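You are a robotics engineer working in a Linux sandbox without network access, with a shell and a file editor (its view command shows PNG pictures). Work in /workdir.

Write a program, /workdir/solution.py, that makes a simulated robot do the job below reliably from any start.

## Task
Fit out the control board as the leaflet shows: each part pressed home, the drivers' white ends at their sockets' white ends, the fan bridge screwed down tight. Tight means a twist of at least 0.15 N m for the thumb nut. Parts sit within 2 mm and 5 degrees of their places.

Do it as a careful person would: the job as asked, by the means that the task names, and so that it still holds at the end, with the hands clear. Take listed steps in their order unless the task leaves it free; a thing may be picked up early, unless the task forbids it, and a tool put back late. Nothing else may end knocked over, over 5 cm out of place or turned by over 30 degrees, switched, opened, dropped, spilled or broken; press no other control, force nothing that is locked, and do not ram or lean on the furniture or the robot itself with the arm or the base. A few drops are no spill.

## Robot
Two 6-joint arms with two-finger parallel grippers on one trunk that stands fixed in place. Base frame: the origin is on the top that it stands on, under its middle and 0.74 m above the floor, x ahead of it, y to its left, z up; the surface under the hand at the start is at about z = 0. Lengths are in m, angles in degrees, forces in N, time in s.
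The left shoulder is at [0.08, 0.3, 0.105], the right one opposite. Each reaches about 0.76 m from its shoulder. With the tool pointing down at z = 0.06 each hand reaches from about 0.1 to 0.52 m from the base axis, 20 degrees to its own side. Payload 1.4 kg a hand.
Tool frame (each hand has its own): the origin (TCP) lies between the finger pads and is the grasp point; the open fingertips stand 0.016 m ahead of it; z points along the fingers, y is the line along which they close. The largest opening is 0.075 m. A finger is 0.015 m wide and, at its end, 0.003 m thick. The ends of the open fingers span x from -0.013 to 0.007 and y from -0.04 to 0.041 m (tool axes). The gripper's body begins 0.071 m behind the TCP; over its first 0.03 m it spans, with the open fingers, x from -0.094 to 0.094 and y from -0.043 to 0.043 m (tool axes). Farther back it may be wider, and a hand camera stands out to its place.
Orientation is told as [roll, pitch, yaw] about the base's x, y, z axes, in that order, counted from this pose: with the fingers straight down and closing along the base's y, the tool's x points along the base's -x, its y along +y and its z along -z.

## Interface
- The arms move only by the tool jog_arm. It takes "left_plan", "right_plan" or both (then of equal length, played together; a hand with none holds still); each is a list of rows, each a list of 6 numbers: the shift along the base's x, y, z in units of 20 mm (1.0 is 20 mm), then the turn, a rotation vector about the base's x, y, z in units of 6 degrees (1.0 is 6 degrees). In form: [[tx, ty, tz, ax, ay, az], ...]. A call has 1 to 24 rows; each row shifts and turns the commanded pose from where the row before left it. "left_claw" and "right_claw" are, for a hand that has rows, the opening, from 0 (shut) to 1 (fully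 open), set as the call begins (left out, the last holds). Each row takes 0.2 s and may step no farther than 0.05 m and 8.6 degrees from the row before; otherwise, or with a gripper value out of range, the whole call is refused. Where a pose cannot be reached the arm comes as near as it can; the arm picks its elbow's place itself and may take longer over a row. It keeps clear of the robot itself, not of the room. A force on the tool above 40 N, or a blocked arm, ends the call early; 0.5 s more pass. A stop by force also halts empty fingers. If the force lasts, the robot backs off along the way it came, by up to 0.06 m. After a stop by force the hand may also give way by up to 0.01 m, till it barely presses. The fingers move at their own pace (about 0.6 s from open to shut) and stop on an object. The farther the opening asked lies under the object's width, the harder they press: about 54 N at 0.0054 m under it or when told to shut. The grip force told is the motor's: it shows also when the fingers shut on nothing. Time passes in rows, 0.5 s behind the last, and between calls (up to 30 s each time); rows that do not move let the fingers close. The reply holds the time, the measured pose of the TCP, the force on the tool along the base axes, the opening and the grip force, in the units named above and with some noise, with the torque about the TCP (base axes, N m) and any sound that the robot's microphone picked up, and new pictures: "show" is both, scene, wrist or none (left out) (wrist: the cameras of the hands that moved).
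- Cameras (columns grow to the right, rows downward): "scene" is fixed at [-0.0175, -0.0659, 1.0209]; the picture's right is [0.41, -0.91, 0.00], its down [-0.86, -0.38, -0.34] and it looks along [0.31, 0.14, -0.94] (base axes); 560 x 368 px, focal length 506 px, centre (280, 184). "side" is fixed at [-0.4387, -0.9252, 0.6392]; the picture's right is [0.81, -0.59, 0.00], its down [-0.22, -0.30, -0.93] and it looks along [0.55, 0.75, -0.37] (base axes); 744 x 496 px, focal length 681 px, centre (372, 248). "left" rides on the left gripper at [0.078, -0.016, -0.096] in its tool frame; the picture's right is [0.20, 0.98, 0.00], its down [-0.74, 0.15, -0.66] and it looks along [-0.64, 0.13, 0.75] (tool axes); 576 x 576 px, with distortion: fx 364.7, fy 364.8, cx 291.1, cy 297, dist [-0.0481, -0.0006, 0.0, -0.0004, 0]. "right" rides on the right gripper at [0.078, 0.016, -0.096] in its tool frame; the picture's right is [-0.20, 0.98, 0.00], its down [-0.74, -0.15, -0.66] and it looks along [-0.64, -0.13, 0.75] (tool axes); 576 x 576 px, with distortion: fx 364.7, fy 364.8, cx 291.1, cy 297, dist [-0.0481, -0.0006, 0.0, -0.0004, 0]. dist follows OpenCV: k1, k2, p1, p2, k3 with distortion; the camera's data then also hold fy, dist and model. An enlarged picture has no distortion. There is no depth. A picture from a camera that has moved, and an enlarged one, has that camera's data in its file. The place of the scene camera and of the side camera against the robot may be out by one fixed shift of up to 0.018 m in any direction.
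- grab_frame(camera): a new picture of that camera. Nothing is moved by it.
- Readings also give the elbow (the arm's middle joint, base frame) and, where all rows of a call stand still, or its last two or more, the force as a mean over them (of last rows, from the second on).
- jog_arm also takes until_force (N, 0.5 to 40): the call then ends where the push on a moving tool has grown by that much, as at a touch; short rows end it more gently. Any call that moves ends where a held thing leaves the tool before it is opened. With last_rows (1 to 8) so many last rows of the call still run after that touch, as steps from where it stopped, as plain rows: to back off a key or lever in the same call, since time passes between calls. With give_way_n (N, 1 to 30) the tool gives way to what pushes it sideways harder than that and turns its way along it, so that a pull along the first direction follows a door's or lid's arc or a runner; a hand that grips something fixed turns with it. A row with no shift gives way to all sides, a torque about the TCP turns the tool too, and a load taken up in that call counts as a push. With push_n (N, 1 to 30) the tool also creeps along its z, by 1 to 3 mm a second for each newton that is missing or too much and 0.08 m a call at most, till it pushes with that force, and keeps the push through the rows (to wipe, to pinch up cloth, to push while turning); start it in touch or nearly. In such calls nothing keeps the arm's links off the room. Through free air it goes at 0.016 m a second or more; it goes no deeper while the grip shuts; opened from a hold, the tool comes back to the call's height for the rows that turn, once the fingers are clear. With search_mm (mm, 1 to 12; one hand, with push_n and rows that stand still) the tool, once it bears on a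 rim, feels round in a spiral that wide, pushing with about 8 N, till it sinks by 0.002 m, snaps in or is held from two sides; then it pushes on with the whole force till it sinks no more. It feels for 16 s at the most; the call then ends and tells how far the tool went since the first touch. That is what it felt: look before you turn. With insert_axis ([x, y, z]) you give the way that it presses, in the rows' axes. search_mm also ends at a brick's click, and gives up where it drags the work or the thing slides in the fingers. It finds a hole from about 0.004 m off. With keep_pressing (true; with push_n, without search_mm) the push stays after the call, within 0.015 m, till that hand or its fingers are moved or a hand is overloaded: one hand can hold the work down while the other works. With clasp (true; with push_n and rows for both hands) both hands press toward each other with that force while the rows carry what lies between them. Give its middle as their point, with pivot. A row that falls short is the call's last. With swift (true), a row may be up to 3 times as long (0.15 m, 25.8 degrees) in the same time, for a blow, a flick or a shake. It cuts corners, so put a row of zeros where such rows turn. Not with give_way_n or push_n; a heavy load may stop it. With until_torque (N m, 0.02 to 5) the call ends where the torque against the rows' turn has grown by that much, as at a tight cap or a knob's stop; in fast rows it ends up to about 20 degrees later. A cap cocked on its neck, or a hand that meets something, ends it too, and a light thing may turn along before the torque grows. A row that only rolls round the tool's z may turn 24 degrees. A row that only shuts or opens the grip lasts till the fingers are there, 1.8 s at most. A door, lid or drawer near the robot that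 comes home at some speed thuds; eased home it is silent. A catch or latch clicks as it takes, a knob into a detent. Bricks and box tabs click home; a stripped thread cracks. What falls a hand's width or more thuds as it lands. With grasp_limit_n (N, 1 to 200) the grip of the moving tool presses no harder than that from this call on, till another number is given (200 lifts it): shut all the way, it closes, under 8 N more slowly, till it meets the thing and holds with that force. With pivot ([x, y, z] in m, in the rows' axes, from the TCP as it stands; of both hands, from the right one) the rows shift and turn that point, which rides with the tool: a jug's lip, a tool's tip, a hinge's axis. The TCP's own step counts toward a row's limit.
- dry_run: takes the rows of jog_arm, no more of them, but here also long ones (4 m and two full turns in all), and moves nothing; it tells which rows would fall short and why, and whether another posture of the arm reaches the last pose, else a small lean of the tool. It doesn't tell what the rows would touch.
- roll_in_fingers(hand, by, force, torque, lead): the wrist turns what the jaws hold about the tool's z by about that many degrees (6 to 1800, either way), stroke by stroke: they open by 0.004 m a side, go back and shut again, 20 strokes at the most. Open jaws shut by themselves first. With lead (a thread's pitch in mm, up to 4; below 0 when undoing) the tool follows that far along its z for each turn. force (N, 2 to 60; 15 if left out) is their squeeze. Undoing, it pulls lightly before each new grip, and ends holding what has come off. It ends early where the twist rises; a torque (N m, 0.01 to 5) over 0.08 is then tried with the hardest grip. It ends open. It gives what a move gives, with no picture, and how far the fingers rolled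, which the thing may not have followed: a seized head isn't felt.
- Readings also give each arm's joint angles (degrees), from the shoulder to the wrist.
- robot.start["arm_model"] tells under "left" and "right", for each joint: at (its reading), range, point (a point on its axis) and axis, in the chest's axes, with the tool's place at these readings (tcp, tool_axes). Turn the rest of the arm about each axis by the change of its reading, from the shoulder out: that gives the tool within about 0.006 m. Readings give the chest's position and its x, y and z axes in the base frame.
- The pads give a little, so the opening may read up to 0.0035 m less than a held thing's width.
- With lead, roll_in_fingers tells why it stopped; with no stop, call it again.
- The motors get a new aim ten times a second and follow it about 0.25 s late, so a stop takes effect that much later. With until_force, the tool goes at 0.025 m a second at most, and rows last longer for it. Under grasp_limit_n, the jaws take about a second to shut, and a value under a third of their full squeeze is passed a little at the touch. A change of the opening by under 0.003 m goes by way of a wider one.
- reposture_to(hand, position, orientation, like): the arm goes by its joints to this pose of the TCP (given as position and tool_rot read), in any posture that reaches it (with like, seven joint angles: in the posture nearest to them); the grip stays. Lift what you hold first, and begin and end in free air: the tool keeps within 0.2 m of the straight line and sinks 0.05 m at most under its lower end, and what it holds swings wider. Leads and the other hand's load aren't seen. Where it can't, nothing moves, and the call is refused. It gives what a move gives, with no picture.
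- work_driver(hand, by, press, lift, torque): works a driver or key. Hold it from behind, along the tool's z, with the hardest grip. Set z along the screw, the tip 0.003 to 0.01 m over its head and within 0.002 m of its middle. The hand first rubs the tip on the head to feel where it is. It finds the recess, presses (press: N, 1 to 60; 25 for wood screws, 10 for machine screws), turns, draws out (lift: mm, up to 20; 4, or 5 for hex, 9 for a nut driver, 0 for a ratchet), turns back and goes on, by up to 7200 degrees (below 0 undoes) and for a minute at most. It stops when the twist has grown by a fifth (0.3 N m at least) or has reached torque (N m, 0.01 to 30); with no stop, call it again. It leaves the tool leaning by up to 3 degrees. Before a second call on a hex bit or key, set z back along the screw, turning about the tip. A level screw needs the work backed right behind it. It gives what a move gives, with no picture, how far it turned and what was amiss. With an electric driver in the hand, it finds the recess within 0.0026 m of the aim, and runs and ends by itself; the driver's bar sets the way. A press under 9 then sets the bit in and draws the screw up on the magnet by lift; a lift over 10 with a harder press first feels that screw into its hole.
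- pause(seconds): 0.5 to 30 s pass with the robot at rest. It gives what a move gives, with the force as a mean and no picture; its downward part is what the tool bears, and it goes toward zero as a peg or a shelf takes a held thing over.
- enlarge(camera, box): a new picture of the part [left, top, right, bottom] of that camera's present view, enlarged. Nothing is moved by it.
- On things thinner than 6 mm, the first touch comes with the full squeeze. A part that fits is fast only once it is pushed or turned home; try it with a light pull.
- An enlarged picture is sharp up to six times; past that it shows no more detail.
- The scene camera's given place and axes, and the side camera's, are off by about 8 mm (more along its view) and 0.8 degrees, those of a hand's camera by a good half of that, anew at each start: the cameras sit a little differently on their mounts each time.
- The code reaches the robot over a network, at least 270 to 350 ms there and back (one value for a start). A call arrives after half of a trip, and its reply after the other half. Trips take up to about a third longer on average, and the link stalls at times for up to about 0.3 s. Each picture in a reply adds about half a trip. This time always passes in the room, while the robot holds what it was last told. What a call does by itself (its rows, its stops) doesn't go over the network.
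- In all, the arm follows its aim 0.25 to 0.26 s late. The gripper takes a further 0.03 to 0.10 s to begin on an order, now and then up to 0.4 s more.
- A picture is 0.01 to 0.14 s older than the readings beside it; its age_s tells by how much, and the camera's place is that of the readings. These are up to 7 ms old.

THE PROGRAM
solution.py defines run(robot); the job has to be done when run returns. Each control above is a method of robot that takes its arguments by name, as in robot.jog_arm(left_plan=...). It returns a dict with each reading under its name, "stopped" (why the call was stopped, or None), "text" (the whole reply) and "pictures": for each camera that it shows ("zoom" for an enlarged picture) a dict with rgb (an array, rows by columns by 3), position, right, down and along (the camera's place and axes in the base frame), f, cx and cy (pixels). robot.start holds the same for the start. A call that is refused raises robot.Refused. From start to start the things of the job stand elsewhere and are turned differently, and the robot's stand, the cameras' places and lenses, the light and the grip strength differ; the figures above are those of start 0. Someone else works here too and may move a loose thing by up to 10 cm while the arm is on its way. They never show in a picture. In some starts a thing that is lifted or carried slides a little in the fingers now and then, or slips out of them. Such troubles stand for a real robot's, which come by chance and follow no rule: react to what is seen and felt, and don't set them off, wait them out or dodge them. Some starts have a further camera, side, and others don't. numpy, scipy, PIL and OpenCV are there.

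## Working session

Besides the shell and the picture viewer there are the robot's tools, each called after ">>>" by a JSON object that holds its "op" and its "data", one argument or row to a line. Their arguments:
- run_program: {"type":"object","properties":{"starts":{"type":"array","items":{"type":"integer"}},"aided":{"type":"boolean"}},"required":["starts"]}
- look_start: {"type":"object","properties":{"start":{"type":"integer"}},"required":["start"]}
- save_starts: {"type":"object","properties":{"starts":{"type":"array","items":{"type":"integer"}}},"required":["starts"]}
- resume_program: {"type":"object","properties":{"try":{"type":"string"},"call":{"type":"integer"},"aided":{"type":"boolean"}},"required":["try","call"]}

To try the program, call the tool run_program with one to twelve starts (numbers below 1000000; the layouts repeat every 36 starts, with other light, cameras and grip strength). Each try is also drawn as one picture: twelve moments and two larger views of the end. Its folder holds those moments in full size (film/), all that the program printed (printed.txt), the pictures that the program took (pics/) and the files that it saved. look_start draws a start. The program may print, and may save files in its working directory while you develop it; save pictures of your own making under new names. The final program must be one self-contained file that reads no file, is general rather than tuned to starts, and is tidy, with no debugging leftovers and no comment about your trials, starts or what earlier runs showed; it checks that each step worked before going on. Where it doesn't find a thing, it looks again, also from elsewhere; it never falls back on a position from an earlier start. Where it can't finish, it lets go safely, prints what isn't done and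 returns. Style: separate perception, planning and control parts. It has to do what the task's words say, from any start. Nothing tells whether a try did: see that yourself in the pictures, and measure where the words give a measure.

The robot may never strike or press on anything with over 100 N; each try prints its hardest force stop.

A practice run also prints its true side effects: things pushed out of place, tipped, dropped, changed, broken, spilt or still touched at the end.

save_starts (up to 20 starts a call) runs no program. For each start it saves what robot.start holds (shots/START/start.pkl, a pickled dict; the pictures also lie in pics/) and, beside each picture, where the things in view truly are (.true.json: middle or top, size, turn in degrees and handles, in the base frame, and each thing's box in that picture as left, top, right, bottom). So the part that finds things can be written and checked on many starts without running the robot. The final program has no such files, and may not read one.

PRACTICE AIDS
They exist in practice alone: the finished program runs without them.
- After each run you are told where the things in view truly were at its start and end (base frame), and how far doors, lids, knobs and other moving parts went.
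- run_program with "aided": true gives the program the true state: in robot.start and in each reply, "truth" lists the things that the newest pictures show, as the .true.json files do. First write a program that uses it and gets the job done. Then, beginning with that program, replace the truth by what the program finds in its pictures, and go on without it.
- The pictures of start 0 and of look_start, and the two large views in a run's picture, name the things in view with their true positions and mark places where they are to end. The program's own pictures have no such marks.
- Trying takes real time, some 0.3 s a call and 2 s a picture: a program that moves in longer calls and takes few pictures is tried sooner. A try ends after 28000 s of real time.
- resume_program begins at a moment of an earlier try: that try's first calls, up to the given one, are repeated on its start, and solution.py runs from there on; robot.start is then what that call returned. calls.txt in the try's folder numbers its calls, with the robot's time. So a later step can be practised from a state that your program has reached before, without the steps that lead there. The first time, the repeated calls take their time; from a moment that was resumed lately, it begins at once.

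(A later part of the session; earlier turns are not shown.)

>>> {"op": "run_program", "data": {
  "starts": [93,83,104,77]
}}

```text
start 93: the program ran to its end; ended at 2765 s after 1225 calls; force stops 0; side effects: none; picture: runs/021_start93/film.png
truly, at the start (base frame, m): fan bridge middle [0.411, 0.188, 0.008], turned -87.0 degrees; stepper driver middle [0.156, 0.185, 0.012], turned 122.0 degrees; stepper driver middle [0.134, -0.004, 0.012], turned -159.0 degrees; stepper driver middle [0.157, 0.241, 0.012], turned 165.0 degrees; stepper driver middle [0.283, 0.168, 0.017], turned 87.0 degrees; terminal plug middle [0.25, -0.227, 0.012], turned 16.0 degrees; terminal plug middle [0.35, -0.307, 0.011], turned -69.0 degrees; blade fuse middle [0.195, -0.01, 0.002], turned 106.0 degrees; blade fuse middle [0.312, 0.119, 0.01], turned -105.0 degrees; plug-in relay middle [0.248, -0.338, 0.017], turned -105.0 degrees; thumb nut middle [0.116, -0.129, 0.011], turned -33.0 degrees; thumb nut middle [0.393, -0.127, 0.011], turned 60.0 degrees; parts stand middle [0.347, -0.251, 0.008], turned -94.0 degrees; antistatic pad middle [0.292, 0.2, 0.003], turned -103.0 degrees; magnifying glass middle [0.57, 0.33, 0.009], turned 176.0 degrees; turntable platter middle [0.408, 0.465, 0.018], turned 20.0 degrees
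truly, at the end (base frame, m): fan bridge middle [0.376, -0.015, 0.054], turned -90.0 degrees; stepper driver middle [0.377, 0.0, 0.029], turned -89.0 degrees; stepper driver middle [0.377, 0.03, 0.029], turned -89.0 degrees; stepper driver middle [0.377, -0.03, 0.029], turned -91.0 degrees; stepper driver middle [0.377, -0.06, 0.03], turned -90.0 degrees; terminal plug middle [0.319, 0.053, 0.029], turned -89.0 degrees; terminal plug middle [0.319, 0.021, 0.029], turned -90.0 degrees; blade fuse middle [0.319, -0.012, 0.028], turned -90.0 degrees; blade fuse middle [0.319, -0.045, 0.028], turned 90.0 degrees; plug-in relay middle [0.319, -0.081, 0.035], turned -89.0 degrees; thumb nut middle [0.377, -0.091, 0.063], turned -129.0 degrees; thumb nut middle [0.377, 0.061, 0.063], turned -76.0 degrees; scrap tray middle [0.275, -0.42, 0.014], turned -90.0 degrees; planet gear middle [0.258, 0.401, 0.007], turned -24.0 degrees; planet gear middle [0.276, 0.476, 0.007], turned -46.0 degrees; new hotend middle [0.268, -0.527, 0.011], turned -96.0 degrees
The board is fitted out.

start 83: the program ran to its end; ended at 2736 s after 1274 calls; force stops 0; side effects: none; picture: runs/021_start83/film.png
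truly, at the start (base frame, m): fan bridge middle [0.406, 0.217, 0.008], turned -97.0 degrees; stepper driver middle [0.265, 0.17, 0.017], turned -17.0 degrees; stepper driver middle [0.254, 0.063, 0.012], turned 14.0 degrees; stepper driver middle [0.232, 0.194, 0.017], turned 110.0 degrees; stepper driver middle [0.265, 0.122, 0.017], turned 80.0 degrees; terminal plug middle [0.498, -0.195, 0.012], turned -152.0 degrees; terminal plug middle [0.135, -0.14, 0.012], turned -116.0 degrees; blade fuse middle [0.254, -0.184, 0.007], turned -68.0 degrees; blade fuse middle [0.241, -0.14, 0.002], turned -82.0 degrees; plug-in relay middle [0.392, -0.267, 0.017], turned 52.0 degrees; thumb nut middle [0.231, -0.03, 0.011], turned -90.0 degrees; thumb nut middle [0.455, -0.146, 0.011], turned 26.0 degrees; magnifying glass middle [0.57, 0.33, 0.009], turned 176.0 degrees; parts stand middle [0.26, -0.221, 0.008], turned -77.0 degrees; turntable platter middle [0.408, 0.465, 0.018], turned 20.0 degrees; scrap tray middle [0.275, -0.42, 0.014], turned -90.0 degrees
truly, at the end (base frame, m): fan bridge middle [0.377, -0.015, 0.054], turned -90.0 degrees; stepper driver middle [0.377, 0.0, 0.029], turned -90.0 degrees; stepper driver middle [0.377, 0.03, 0.03], turned -90.0 degrees; stepper driver middle [0.377, -0.03, 0.029], turned -89.0 degrees; stepper driver middle [0.377, -0.06, 0.029], turned -90.0 degrees; terminal plug middle [0.319, 0.021, 0.029], turned -88.0 degrees; terminal plug middle [0.319, 0.053, 0.029], turned -90.0 degrees; blade fuse middle [0.319, -0.012, 0.028], turned 90.0 degrees; blade fuse middle [0.319, -0.045, 0.028], turned 90.0 degrees; plug-in relay middle [0.319, -0.081, 0.035], turned -90.0 degrees; thumb nut middle [0.377, 0.061, 0.063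], turned 169.0 degrees; thumb nut middle [0.377, -0.091, 0.063], turned -15.0 degrees; scrap tray middle [0.275, -0.42, 0.014], turned -90.0 degrees; planet gear middle [0.258, 0.401, 0.007], turned -24.0 degrees; planet gear middle [0.276, 0.476, 0.007], turned -46.0 degrees; new hotend middle [0.268, -0.527, 0.011], turned -96.0 degrees
The board is fitted out.

start 104: the program ran to its end; ended at 1137 s after 458 calls; force stops 0; side effects: none; picture: runs/021_start104/film.png
truly, at the start (base frame, m): fan bridge middle [0.444, 0.118, 0.008], turned -68.0 degrees; stepper driver middle [0.346, 0.136, 0.012], turned -20.0 degrees; stepper driver middle [0.259, 0.109, 0.012], turned -123.0 degrees; stepper driver middle [0.264, 0.248, 0.017], turned -35.0 degrees; stepper driver middle [0.353, 0.057, 0.018], turned -33.0 degrees; terminal plug middle [0.247, -0.032, 0.006], turned 109.0 degrees; terminal plug middle [0.167, -0.233, 0.012], turned 41.0 degrees; blade fuse middle [0.484, -0.046, 0.002], turned 79.0 degrees; blade fuse middle [0.327, -0.205, 0.007], turned 32.0 degrees; plug-in relay middle [0.437, -0.116, 0.017], turned 27.0 degrees; thumb nut middle [0.208, -0.207, 0.011], turned 6.0 degrees; thumb nut middle [0.23, 0.017, 0.011], turned -129.0 degrees; parts stand middle [0.318, -0.259, 0.008], turned -86.0 degrees; antistatic pad middle [0.299, 0.245, 0.003], turned -65.0 degrees; magnifying glass middle [0.57, 0.33, 0.009], turned 176.0 degrees; turntable platter middle [0.408, 0.465, 0.018], turned 20.0 degrees
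truly, at the end (base frame, m): fan bridge middle [0.444, 0.118, 0.008], turned -68.0 degrees; stepper driver middle [0.377, 0.03, 0.029], turned -89.0 degrees; stepper driver middle [0.377, 0.0, 0.029], turned -90.0 degrees; stepper driver middle [0.377, -0.03, 0.029], turned -90.0 degrees; stepper driver middle [0.377, -0.06, 0.029], turned -90.0 degrees; terminal plug middle [0.247, -0.032, 0.006], turned 109.0 degrees; terminal plug middle [0.167, -0.233, 0.012], turned 41.0 degrees; blade fuse middle [0.484, -0.046, 0.002], turned 79.0 degrees; blade fuse middle [0.319, -0.045, 0.028], turned 90.0 degrees; plug-in relay middle [0.438, -0.116, 0.017], turned 26.0 degrees; thumb nut middle [0.208, -0.207, 0.011], turned 6.0 degrees; thumb nut middle [0.23, 0.017, 0.011], turned -129.0 degrees; scrap tray middle [0.275, -0.42, 0.014], turned -90.0 degrees; planet gear middle [0.258, 0.401, 0.007], turned -24.0 degrees; planet gear middle [0.276, 0.476, 0.007], turned -46.0 degrees; new hotend middle [0.268, -0.527, 0.011], turned -96.0 degrees
Not done: 15 A fuse, relay, BED plug, HEAD plug, fan bridge, left nut, right nut

start 77: the program ran to its end; ended at 2007 s after 730 calls; force stops 0; side effects: none; picture: runs/021_start77/film.png
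truly, at the start (base frame, m): fan bridge middle [0.555, 0.233, 0.008], turned -173.0 degrees; stepper driver middle [0.348, 0.198, 0.012], turned 162.0 degrees; stepper driver middle [0.218, 0.098, 0.012], turned 9.0 degrees; stepper driver middle [0.301, 0.276, 0.008], turned -134.0 degrees; stepper driver middle [0.331, 0.131, 0.012], turned 13.0 degrees; terminal plug middle [0.13, -0.317, 0.012], turned 84.0 degrees; terminal plug middle [0.392, -0.335, 0.012], turned 12.0 degrees; blade fuse middle [0.414, -0.161, 0.002], turned -78.0 degrees; blade fuse middle [0.246, 0.075, 0.002], turned 51.0 degrees; plug-in relay middle [0.442, -0.049, 0.017], turned 116.0 degrees; thumb nut middle [0.186, 0.06, 0.011], turned 34.0 degrees; thumb nut middle [0.207, -0.096, 0.011], turned -27.0 degrees; parts stand middle [0.29, -0.23, 0.008], turned -90.0 degrees; magnifying glass middle [0.57, 0.33, 0.009], turned 176.0 degrees; turntable platter middle [0.408, 0.465, 0.018], turned 20.0 degrees; planet gear middle [0.258, 0.401, 0.007], turned -24.0 degrees
truly, at the end (base frame, m): fan bridge middle [0.555, 0.233, 0.008], turned -173.0 degrees; stepper driver middle [0.377, -0.03, 0.029], turned -89.0 degrees; stepper driver middle [0.377, 0.03, 0.029], turned -91.0 degrees; stepper driver middle [0.377, 0.0, 0.029], turned -90.0 degrees; stepper driver middle [0.377, -0.06, 0.029], turned -90.0 degrees; terminal plug middle [0.13, -0.317, 0.012], turned 84.0 degrees; terminal plug middle [0.319, 0.053, 0.029], turned -89.0 degrees; blade fuse middle [0.319, -0.012, 0.028], turned 90.0 degrees; blade fuse middle [0.319, -0.045, 0.028], turned 90.0 degrees; plug-in relay middle [0.319, -0.081, 0.035], turned -90.0 degrees; thumb nut middle [0.186, 0.06, 0.011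], turned 34.0 degrees; thumb nut middle [0.207, -0.096, 0.011], turned -27.0 degrees; planet gear middle [0.258, 0.401, 0.007], turned -24.0 degrees; scrap tray middle [0.275, -0.42, 0.014], turned -90.0 degrees; planet gear middle [0.276, 0.476, 0.007], turned -46.0 degrees; new hotend middle [0.268, -0.527, 0.011], turned -96.0 degrees
Not done: HEAD plug, fan bridge, left nut, right nut
```

```bash
cd /workdir; for s in 93 83 104 77; do echo == $s; grep -n "SETBACK\|PRINT\|END" runs/021_start$s/debug.txt | cut -c1-220; done
```

```text
== 93
203: 327  746    SETBACK in insert left [303.5  -3.5  25.6] : the blue fuse sits badly in the fingers
204: 327  746   PRINT 15 A fuse: the blue fuse sits badly in the fingers; trying again
209: 338  768   SETBACK in advance blue fuse@[149.  77.  50.] up[-0.   1.   0.1] [303.5  -3.5  25.6] : the blue fuse is not where it was
210: 338  768   PRINT 15 A fuse: the blue fuse is not where it was; trying again
445: 670 1437     SETBACK in line_up left [302.6  29.5  25.6] : the plug could not be lined up
446: 670 1437   PRINT HEAD plug: the plug could not be lined up; trying again
475: 718 1528     SETBACK in line_up left [302.6  29.5  25.6] : the plug could not be lined up
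476: 718 1528   PRINT HEAD plug: the plug could not be lined up; trying again
505: 775 1634     SETBACK in line_up left [302.6  29.5  25.6] : the plug could not be lined up
506: 775 1634   PRINT HEAD plug: the plug could not be lined up; trying again
688:1065 2350     SETBACK in jog ([ 34.13  20.83  92.51  62.41  91.51 111.42] [ 34.    21.33  91.83  62.58  91.51 106.46] [33.8  22.44 90.34 62.97 91.52 98.84]) None : the left arm stopped early: stopped in row 13 (left 
690:1066 2352   PRINT left nut: the left arm stopped early: stopped in row 13 (left hand): the held thing left the tool; the commanded pose is now the measured one; trying again
779:1225 2765  PRINT The board is fitted out.
780:1225 2765  END wall 2882 cpu 392
== 83
261: 402  832     SETBACK in pick red fuse@[ 246. -140.    2.] up[ 0.  -1.   0.1] Move(14.1 R w19+11 lean 4>0 [163.  44.] up[ 0. -1.  0.] org[-6.2  0.  15. ]) : the red fuse was not gripped
262: 402  832   PRINT 15 A fuse: the red fuse was not gripped; trying again
275: 421  877     SETBACK in pick red fuse@[ 246. -142.    2.] up[0. 1. 0.] Move(14.2 L w19+11 lean 2>0 [160.  42.] up[ 0. -1.  0.] org[-6.2  0.  15. ]) : the red fuse was not gripped
276: 421  877   PRINT 15 A fuse: the red fuse was not gripped; trying again
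289: 441  928     SETBACK in pick red fuse@[ 245. -142.    2.] up[-0. -1.  0.] Move(21.2 R w19+11 lean 2>0 [163.  44.] up[ 0. -1.  0.] org[-6.2  0.  15. ]) : the red fuse was not gripped
290: 441  928   PRINT 15 A fuse: the red fuse was not gripped; trying again
304: 460  982     SETBACK in pick red fuse@[ 245. -150.    2.] up[0. 1. 0.] Move(21.3 L w19+11 lean 3>0 [160.  42.] up[ 0. -1.  0.] org[-6.2  0.  15. ]) : the red fuse was not gripped
305: 460  982   PRINT 15 A fuse: the red fuse was not gripped; trying again
400: 592 1252    SETBACK in make_room (thumb nut@[ 459. -147.   11.] up[-0.  0.  1.] thumb nut@[236. -32.  11.] up[ 0. -0.  1.] relay@[ 397. -268.   17.] up[0. 0. 1.]) blue fuse@[ 271. -189.    8.] up[0.  1.  0.1] [323.4
401: 592 1252   PRINT 15 A fuse: there is no way to take the blue fuse; trying again
491: 731 1525    SETBACK in insert left [323.4 -12.2  25.6] : the blue fuse sits badly in the fingers
492: 731 1525   PRINT 15 A fuse: the blue fuse sits badly in the fingers; trying again
836:1274 2736  PRINT The board is fitted out.
837:1274 2736  END wall 2894 cpu 419
== 104
160: 249  569     SETBACK in line_up right [374.4 -59.6  24.1] : the gold driver could not be lined up
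161: 249  569   PRINT driver FEED: the gold driver could not be lined up; trying again
199: 298  661    SETBACK in make_room (relay@[465.  50.   8.] up[-0.3 -0.9 -0.1] plug@[ 164. -232.   11.] up[ 0. -0.  1.] red fuse@[ 325. -206.    8.] up[-0.  -1.   0.1]) blue fuse@[482. -45.   2.] up[ 0.  -1.   0.1] [31
200: 298  661   PRINT 15 A fuse: there is no way to take the blue fuse; trying again
207: 302  674    SETBACK in make_room (relay@[465.  50.   8.] up[-0.3 -0.9 -0.1] plug@[ 164. -232.   11.] up[ 0. -0.  1.] red fuse@[ 325. -206.    8.] up[-0.  -1.   0.1]) blue fuse@[483. -46.   2.] up[ 0.  -1.   0.1] [31
208: 302  674   PRINT 15 A fuse: there is no way to take the blue fuse; trying again
215: 306  687    SETBACK in make_room (relay@[465.  50.   8.] up[-0.3 -0.9 -0.1] plug@[ 164. -232.   11.] up[ 0. -0.  1.] red fuse@[ 325. -206.    8.] up[-0.  -1.   0.1]) blue fuse@[483. -47.   2.] up[0.  1.  0.1] [316.7
216: 306  687   PRINT 15 A fuse: there is no way to take the blue fuse; trying again
223: 310  699    SETBACK in make_room (relay@[465.  50.   8.] up[-0.3 -0.9 -0.1] plug@[ 164. -232.   11.] up[ 0. -0.  1.] red fuse@[ 325. -206.    8.] up[-0.  -1.   0.1]) blue fuse@[482. -47.   2.] up[-0.  -1.   0.1] [31
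224: 310  699   PRINT 15 A fuse: there is no way to take the blue fuse; trying again
231: 314  711    SETBACK in make_room (relay@[465.  50.   8.] up[-0.3 -0.9 -0.1] plug@[ 164. -232.   11.] up[ 0. -0.  1.] red fuse@[ 325. -206.    8.] up[-0.  -1.   0.1]) blue fuse@[482. -47.   2.] up[0.  1.  0.1] [316.7
232: 314  711   PRINT 15 A fuse: there is no way to take the blue fuse; trying again
239: 318  723    SETBACK in make_room (relay@[465.  50.   8.] up[-0.3 -0.9 -0.1] plug@[ 164. -232.   11.] up[ 0. -0.  1.] red fuse@[ 325. -206.    8.] up[-0.  -1.   0.1]) blue fuse@[482. -48.   2.] up[0.  1.  0.1] [316.7
240: 318  723   PRINT 15 A fuse: there is no way to take the blue fuse; trying again
247: 322  734    SETBACK in make_room (relay@[465.  50.   8.] up[-0.3 -0.9 -0.1] plug@[ 164. -232.   11.] up[ 0. -0.  1.] red fuse@[ 325. -206.    8.] up[-0.  -1.   0.1]) blue fuse@[481. -46.   2.] up[0.  1.  0.1] [316.7
248: 322  734   PRINT 15 A fuse: there is no way to take the blue fuse; trying again
255: 326  746    SETBACK in make_room (relay@[465.  50.   8.] up[-0.3 -0.9 -0.1] plug@[ 164. -232.   11.] up[ 0. -0.  1.] red fuse@[ 325. -206.    8.] up[-0.  -1.   0.1]) blue fuse@[482. -47.   2.] up[0.  1.  0.1] [316.7
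256: 326  746   PRINT 15 A fuse: there is no way to take the blue fuse; trying again
263: 330  758    SETBACK in make_room (relay@[465.  50.   8.] up[-0.3 -0.9 -0.1] plug@[ 164. -232.   11.] up[ 0. -0.  1.] red fuse@[ 325. -206.    8.] up[-0.  -1.   0.1]) blue fuse@[482. -47.   2.] up[0.  1.  0.1] [316.7
264: 330  758   PRINT 15 A fuse: there is no way to take the blue fuse; trying again
271: 334  770    SETBACK in make_room (relay@[465.  50.   8.] up[-0.3 -0.9 -0.1] plug@[ 164. -232.   11.] up[ 0. -0.  1.] red fuse@[ 325. -206.    8.] up[-0.  -1.   0.1]) blue fuse@[482. -47.   3.] up[-0.   1.   0.1] [31
272: 334  770   PRINT 15 A fuse: there is no way to take the blue fuse; trying again
279: 338  782    SETBACK in make_room (relay@[465.  50.   8.] up[-0.3 -0.9 -0.1] plug@[ 164. -232.   11.] up[ 0. -0.  1.] red fuse@[ 325. -206.    8.] up[-0.  -1.   0.1]) blue fuse@[482. -47.   2.] up[0. 1. 0.] [316.7 -1
280: 338  782   PRINT 15 A fuse: there is no way to take the blue fuse; trying again
287: 342  794    SETBACK in make_room (relay@[465.  50.   8.] up[-0.3 -0.9 -0.1] plug@[ 164. -232.   11.] up[ 0. -0.  1.] red fuse@[ 325. -206.    8.] up[-0.  -1.   0.1]) blue fuse@[483. -47.   2.] up[ 0.  -1.   0.1] [31
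288: 342  794   PRINT 15 A fuse: there is no way to take the blue fuse; trying again
350: 409  927    SETBACK in make_room (relay@[465.  50.   8.] up[-0.3 -0.9 -0.1] plug@[ 164. -232.   11.] up[ 0. -0.  1.] thumb nut@[ 205. -206.   11.] up[ 0. -0.  1.]) blue fuse@[482. -45.   2.] up[ 0.  -1.   0.1] [316.
351: 409  927   PRINT 15 A fuse: there is no way to take the blue fuse; trying again
358: 413  944    SETBACK in make_room (relay@[465.  50.   8.] up[-0.3 -0.9 -0.1] plug@[ 164. -232.   11.] up[ 0. -0.  1.] thumb nut@[ 205. -206.   11.] up[ 0. -0.  1.]) blue fuse@[482. -45.   2.] up[ 0.  -1.   0.1] [316.
359: 413  944   PRINT 15 A fuse: there is no way to take the blue fuse; trying again
366: 417  962    SETBACK in make_room (relay@[465.  50.   8.] up[-0.3 -0.9 -0.1] plug@[ 164. -232.   11.] up[ 0. -0.  1.] thumb nut@[ 205. -206.   11.] up[ 0. -0.  1.]) blue fuse@[483. -46.   2.] up[ 0.  -1.   0.1] [316.
367: 417  962   PRINT 15 A fuse: there is no way to take the blue fuse; trying again
374: 421  979    SETBACK in make_room (relay@[465.  50.   8.] up[-0.3 -0.9 -0.1] plug@[ 164. -232.   11.] up[ 0. -0.  1.] thumb nut@[ 205. -206.   11.] up[ 0. -0.  1.]) blue fuse@[482. -45.   2.] up[-0.   1.   0.1] [316.
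375: 421  979   PRINT 15 A fuse: there is no way to take the blue fuse; trying again
382: 425  997    SETBACK in make_room (relay@[465.  50.   8.] up[-0.3 -0.9 -0.1] plug@[ 164. -232.   11.] up[ 0. -0.  1.] thumb nut@[ 205. -206.   11.] up[ 0. -0.  1.]) blue fuse@[483. -46.   2.] up[ 0.  -1.   0.1] [316.
383: 425  997   PRINT 15 A fuse: there is no way to take the blue fuse; trying again
390: 429 1015    SETBACK in make_room (relay@[465.  50.   8.] up[-0.3 -0.9 -0.1] plug@[ 164. -232.   11.] up[ 0. -0.  1.] thumb nut@[ 205. -206.   11.] up[ 0. -0.  1.]) blue fuse@[483. -46.   2.] up[-0.   1.   0.1] [316.
391: 429 1015   PRINT 15 A fuse: there is no way to take the blue fuse; trying again
398: 433 1031    SETBACK in make_room (relay@[465.  50.   8.] up[-0.3 -0.9 -0.1] plug@[ 164. -232.   11.] up[ 0. -0.  1.] thumb nut@[ 205. -206.   11.] up[ 0. -0.  1.]) blue fuse@[481. -45.   2.] up[-0.   1.   0.1] [316.
399: 433 1031   PRINT 15 A fuse: there is no way to take the blue fuse; trying again
406: 437 1047    SETBACK in make_room (relay@[465.  50.   8.] up[-0.3 -0.9 -0.1] plug@[ 164. -232.   11.] up[ 0. -0.  1.] thumb nut@[ 205. -206.   11.] up[ 0. -0.  1.]) blue fuse@[482. -44.   2.] up[-0.  -1.   0.1] [316.
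407: 437 1047   PRINT 15 A fuse: there is no way to take the blue fuse; trying again
414: 441 1061    SETBACK in make_room (relay@[465.  50.   8.] up[-0.3 -0.9 -0.1] plug@[ 164. -232.   11.] up[ 0. -0.  1.] thumb nut@[ 205. -206.   11.] up[ 0. -0.  1.]) blue fuse@[482. -46.   2.] up[ 0. -1.  0.] [316.7 -
415: 441 1061   PRINT 15 A fuse: there is no way to take the blue fuse; trying again
422: 445 1080    SETBACK in make_room (relay@[465.  50.   8.] up[-0.3 -0.9 -0.1] plug@[ 164. -232.   11.] up[ 0. -0.  1.] thumb nut@[ 205. -206.   11.] up[ 0. -0.  1.]) blue fuse@[482. -47.   2.] up[ 0.  -1.   0.1] [316.
423: 445 1080   PRINT 15 A fuse: there is no way to take the blue fuse; trying again
430: 449 1098    SETBACK in make_room (relay@[465.  50.   8.] up[-0.3 -0.9 -0.1] plug@[ 164. -232.   11.] up[ 0. -0.  1.] thumb nut@[ 205. -206.   11.] up[ 0. -0.  1.]) blue fuse@[481. -47.   2.] up[ 0. -1.  0.] [316.7 -
431: 449 1098   PRINT 15 A fuse: there is no way to take the blue fuse; trying again
438: 453 1113    SETBACK in make_room (relay@[465.  50.   8.] up[-0.3 -0.9 -0.1] plug@[ 164. -232.   11.] up[ 0. -0.  1.] thumb nut@[ 205. -206.   11.] up[ 0. -0.  1.]) blue fuse@[482. -47.   2.] up[ 0. -1.  0.] [316.7 -
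439: 453 1113   PRINT 15 A fuse: there is no way to take the blue fuse; trying again
443: 458 1137  PRINT Not done: 15 A fuse, relay, BED plug, HEAD plug, fan bridge, left nut, right nut
444: 458 1137  END wall 1299 cpu 311
== 77
28:  78  217     SETBACK in reach_round blue driver@[347. 196.  12.] up[-0.  0.  1.] Move(1.0 L w15+11 lean -5>-5 final up[0. 0. 1.] org[-1.4 -0.  20.5]) : the blue driver is no longer where it was
29:  78  217   PRINT driver X: the blue driver is no longer where it was; trying again
172: 296  701   SETBACK in advance blue driver@[347. 196.  12.] up[-0.  0.  1.] [375.  -32.2  24.1] : the blue driver is not where it was
173: 296  701   PRINT driver Z: the blue driver is not where it was; trying again
317: 490 1111    SETBACK in insert left [317.  -47.   25.6] : the red fuse sits badly in the fingers
318: 490 1111   PRINT 10 A fuse: the red fuse sits badly in the fingers; trying again
429: 622 1372    SETBACK in make_room (thumb nut@[204. -97.  11.] up[-0.  0.  1.] thumb nut@[185.  58.  11.] up[ 0. -0.  1.] fan bridge@[554. 229.   7.] up[ 0. -0.  1.]) plug@[ 128. -318.   11.] up[0. 0. 1.] [317.3  19. 
430: 622 1372   PRINT HEAD plug: there is no way to take the plug; trying again
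436: 626 1401    SETBACK in make_room (thumb nut@[204. -97.  11.] up[-0.  0.  1.] thumb nut@[185.  58.  11.] up[ 0. -0.  1.] fan bridge@[554. 229.   7.] up[ 0. -0.  1.]) plug@[ 127. -318.   12.] up[ 0. -0.  1.] [317.3  1
437: 626 1401   PRINT HEAD plug: there is no way to take the plug; trying again
444: 634 1439    SETBACK in make_room (thumb nut@[204. -97.  11.] up[-0.  0.  1.] thumb nut@[185.  58.  11.] up[ 0. -0.  1.] fan bridge@[554. 229.   7.] up[ 0. -0.  1.]) plug@[ 127. -318.   12.] up[ 0. -0.  1.] [317.3  1
445: 634 1439   PRINT HEAD plug: there is no way to take the plug; trying again
451: 639 1472    SETBACK in make_room (thumb nut@[204. -97.  11.] up[-0.  0.  1.] thumb nut@[185.  58.  11.] up[ 0. -0.  1.] fan bridge@[554. 229.   7.] up[ 0. -0.  1.]) plug@[ 127. -318.   12.] up[0. 0. 1.] [317.3  19. 
452: 639 1472   PRINT HEAD plug: there is no way to take the plug; trying again
458: 645 1501    SETBACK in make_room (thumb nut@[204. -97.  11.] up[-0.  0.  1.] thumb nut@[185.  58.  11.] up[ 0. -0.  1.] fan bridge@[554. 229.   7.] up[ 0. -0.  1.]) plug@[ 128. -319.   12.] up[ 0. -0.  1.] [317.3  1
459: 645 1501   PRINT HEAD plug: there is no way to take the plug; trying again
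462: 646 1522   SETBACK in advance plug@[ 128. -319.   12.] up[ 0. -0.  1.] [317.3  19.   25.6] : the plug is not where it was
463: 646 1522   PRINT HEAD plug: the plug is not where it was; trying again
473: 654 1544    SETBACK in make_room (thumb nut@[204. -97.  11.] up[-0.  0.  1.] thumb nut@[185.  58.  11.] up[ 0. -0.  1.] fan bridge@[554. 229.   7.] up[ 0. -0.  1.]) plug@[ 127. -318.   12.] up[ 0. -0.  1.] [317.3  1
474: 654 1544   PRINT HEAD plug: there is no way to take the plug; trying again
480: 658 1570    SETBACK in make_room (thumb nut@[204. -97.  11.] up[-0.  0.  1.] thumb nut@[185.  58.  11.] up[ 0. -0.  1.] fan bridge@[554. 229.   7.] up[ 0. -0.  1.]) plug@[ 128. -318.   12.] up[ 0. -0.  1.] [317.3  1
481: 658 1570   PRINT HEAD plug: there is no way to take the plug; trying again
487: 662 1592    SETBACK in make_room (thumb nut@[204. -97.  11.] up[-0.  0.  1.] thumb nut@[185.  58.  11.] up[ 0. -0.  1.] fan bridge@[554. 229.   7.] up[ 0. -0.  1.]) plug@[ 128. -318.   11.] up[ 0. -0.  1.] [317.3  1
488: 662 1592   PRINT HEAD plug: there is no way to take the plug; trying again
494: 666 1616    SETBACK in make_room (thumb nut@[204. -97.  11.] up[-0.  0.  1.] thumb nut@[185.  58.  11.] up[ 0. -0.  1.] fan bridge@[554. 229.   7.] up[ 0. -0.  1.]) plug@[ 126. -318.   12.] up[0. 0. 1.] [317.3  19. 
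495: 666 1616   PRINT HEAD plug: there is no way to take the plug; trying again
501: 670 1641    SETBACK in make_room (thumb nut@[204. -97.  11.] up[-0.  0.  1.] thumb nut@[185.  58.  11.] up[ 0. -0.  1.] fan bridge@[554. 229.   7.] up[ 0. -0.  1.]) plug@[ 127. -318.   12.] up[ 0. -0.  1.] [317.3  1
502: 670 1641   PRINT HEAD plug: there is no way to take the plug; trying again
508: 674 1663    SETBACK in make_room (thumb nut@[204. -97.  11.] up[-0.  0.  1.] thumb nut@[185.  58.  11.] up[ 0. -0.  1.] fan bridge@[554. 229.   7.] up[ 0. -0.  1.]) plug@[ 128. -318.   12.] up[ 0. -0.  1.] [317.3  1
509: 674 1663   PRINT HEAD plug: there is no way to take the plug; trying again
517: 678 1682    SETBACK in make_room (thumb nut@[204. -97.  11.] up[-0.  0.  1.] thumb nut@[185.  58.  11.] up[ 0. -0.  1.] fan bridge@[554. 229.   7.] up[ 0. -0.  1.]) plug@[ 127. -319.   12.] up[ 0. -0.  1.] [317.3  1
518: 678 1682   PRINT HEAD plug: there is no way to take the plug; trying again
524: 682 1709    SETBACK in make_room (thumb nut@[204. -97.  11.] up[-0.  0.  1.] thumb nut@[185.  58.  11.] up[ 0. -0.  1.] fan bridge@[554. 229.   7.] up[ 0. -0.  1.]) plug@[ 127. -319.   12.] up[0. 0. 1.] [317.3  19. 
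525: 682 1709   PRINT HEAD plug: there is no way to take the plug; trying again
531: 686 1734    SETBACK in make_room (thumb nut@[204. -97.  11.] up[-0.  0.  1.] thumb nut@[185.  58.  11.] up[ 0. -0.  1.] fan bridge@[554. 229.   7.] up[ 0. -0.  1.]) plug@[ 128. -319.   12.] up[ 0. -0.  1.] [317.3  1
532: 686 1734   PRINT HEAD plug: there is no way to take the plug; trying again
538: 690 1760    SETBACK in make_room (thumb nut@[204. -97.  11.] up[-0.  0.  1.] thumb nut@[185.  58.  11.] up[ 0. -0.  1.] fan bridge@[554. 229.   7.] up[ 0. -0.  1.]) plug@[ 128. -318.   12.] up[ 0. -0.  1.] [317.3  1
539: 690 1760   PRINT HEAD plug: there is no way to take the plug; trying again
545: 694 1779    SETBACK in make_room (thumb nut@[204. -97.  11.] up[-0.  0.  1.] thumb nut@[185.  58.  11.] up[ 0. -0.  1.] fan bridge@[554. 229.   7.] up[ 0. -0.  1.]) plug@[ 128. -318.   12.] up[ 0. -0.  1.] [317.3  1
546: 694 1779   PRINT HEAD plug: there is no way to take the plug; trying again
552: 698 1803    SETBACK in make_room (thumb nut@[204. -97.  11.] up[-0.  0.  1.] thumb nut@[185.  58.  11.] up[ 0. -0.  1.] fan bridge@[554. 229.   7.] up[ 0. -0.  1.]) plug@[ 128. -318.   11.] up[ 0. -0.  1.] [317.3  1
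553: 698 1803   PRINT HEAD plug: there is no way to take the plug; trying again
559: 702 1830    SETBACK in make_room (thumb nut@[204. -97.  11.] up[-0.  0.  1.] thumb nut@[185.  58.  11.] up[ 0. -0.  1.] fan bridge@[554. 229.   7.] up[ 0. -0.  1.]) plug@[ 127. -318.   11.] up[ 0. -0.  1.] [317.3  1
560: 702 1830   PRINT HEAD plug: there is no way to take the plug; trying again
566: 706 1854    SETBACK in make_room (thumb nut@[204. -97.  11.] up[-0.  0.  1.] thumb nut@[185.  58.  11.] up[ 0. -0.  1.] fan bridge@[554. 229.   7.] up[ 0. -0.  1.]) plug@[ 128. -318.   11.] up[ 0. -0.  1.] [317.3  1
567: 706 1854   PRINT HEAD plug: there is no way to take the plug; trying again
573: 710 1884    SETBACK in make_room (thumb nut@[204. -97.  11.] up[-0.  0.  1.] thumb nut@[185.  58.  11.] up[ 0. -0.  1.] fan bridge@[554. 229.   7.] up[ 0. -0.  1.]) plug@[ 127. -318.   12.] up[0. 0. 1.] [317.3  19. 
574: 710 1884   PRINT HEAD plug: there is no way to take the plug; trying again
577: 712 1905    SETBACK in jog ([ -1.17 -13.93 130.92  79.62  86.71 -39.14] [ -1.18 -14.35 129.56  81.4   86.71 -39.14] [ -1.18 -14.88 127.39  84.09  86.71 -39.14]) None : the right arm stopped early: out of reach
582: 716 1914    SETBACK in make_room (thumb nut@[204. -97.  11.] up[-0.  0.  1.] thumb nut@[185.  58.  11.] up[ 0. -0.  1.] fan bridge@[554. 229.   7.] up[ 0. -0.  1.]) plug@[ 127. -316.   12.] up[0.1 0.  1. ] [317.3  1
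583: 716 1914   PRINT HEAD plug: there is no way to take the plug; trying again
589: 722 1949    SETBACK in make_room (thumb nut@[204. -97.  11.] up[-0.  0.  1.] thumb nut@[185.  58.  11.] up[ 0. -0.  1.] fan bridge@[554. 229.   7.] up[ 0. -0.  1.]) plug@[ 129. -318.   12.] up[-0. -0.  1.] [317.3  1
590: 722 1949   PRINT HEAD plug: there is no way to take the plug; trying again
596: 726 1976    SETBACK in make_room (thumb nut@[204. -97.  11.] up[-0.  0.  1.] thumb nut@[185.  58.  11.] up[ 0. -0.  1.] fan bridge@[554. 229.   7.] up[ 0. -0.  1.]) plug@[ 127. -319.   11.] up[ 0. -0.  1.] [317.3  1
597: 726 1976   PRINT HEAD plug: there is no way to take the plug; trying again
601: 730 2006  PRINT Not done: HEAD plug, fan bridge, left nut, right nut
602: 730 2006  END wall 2215 cpu 639
```

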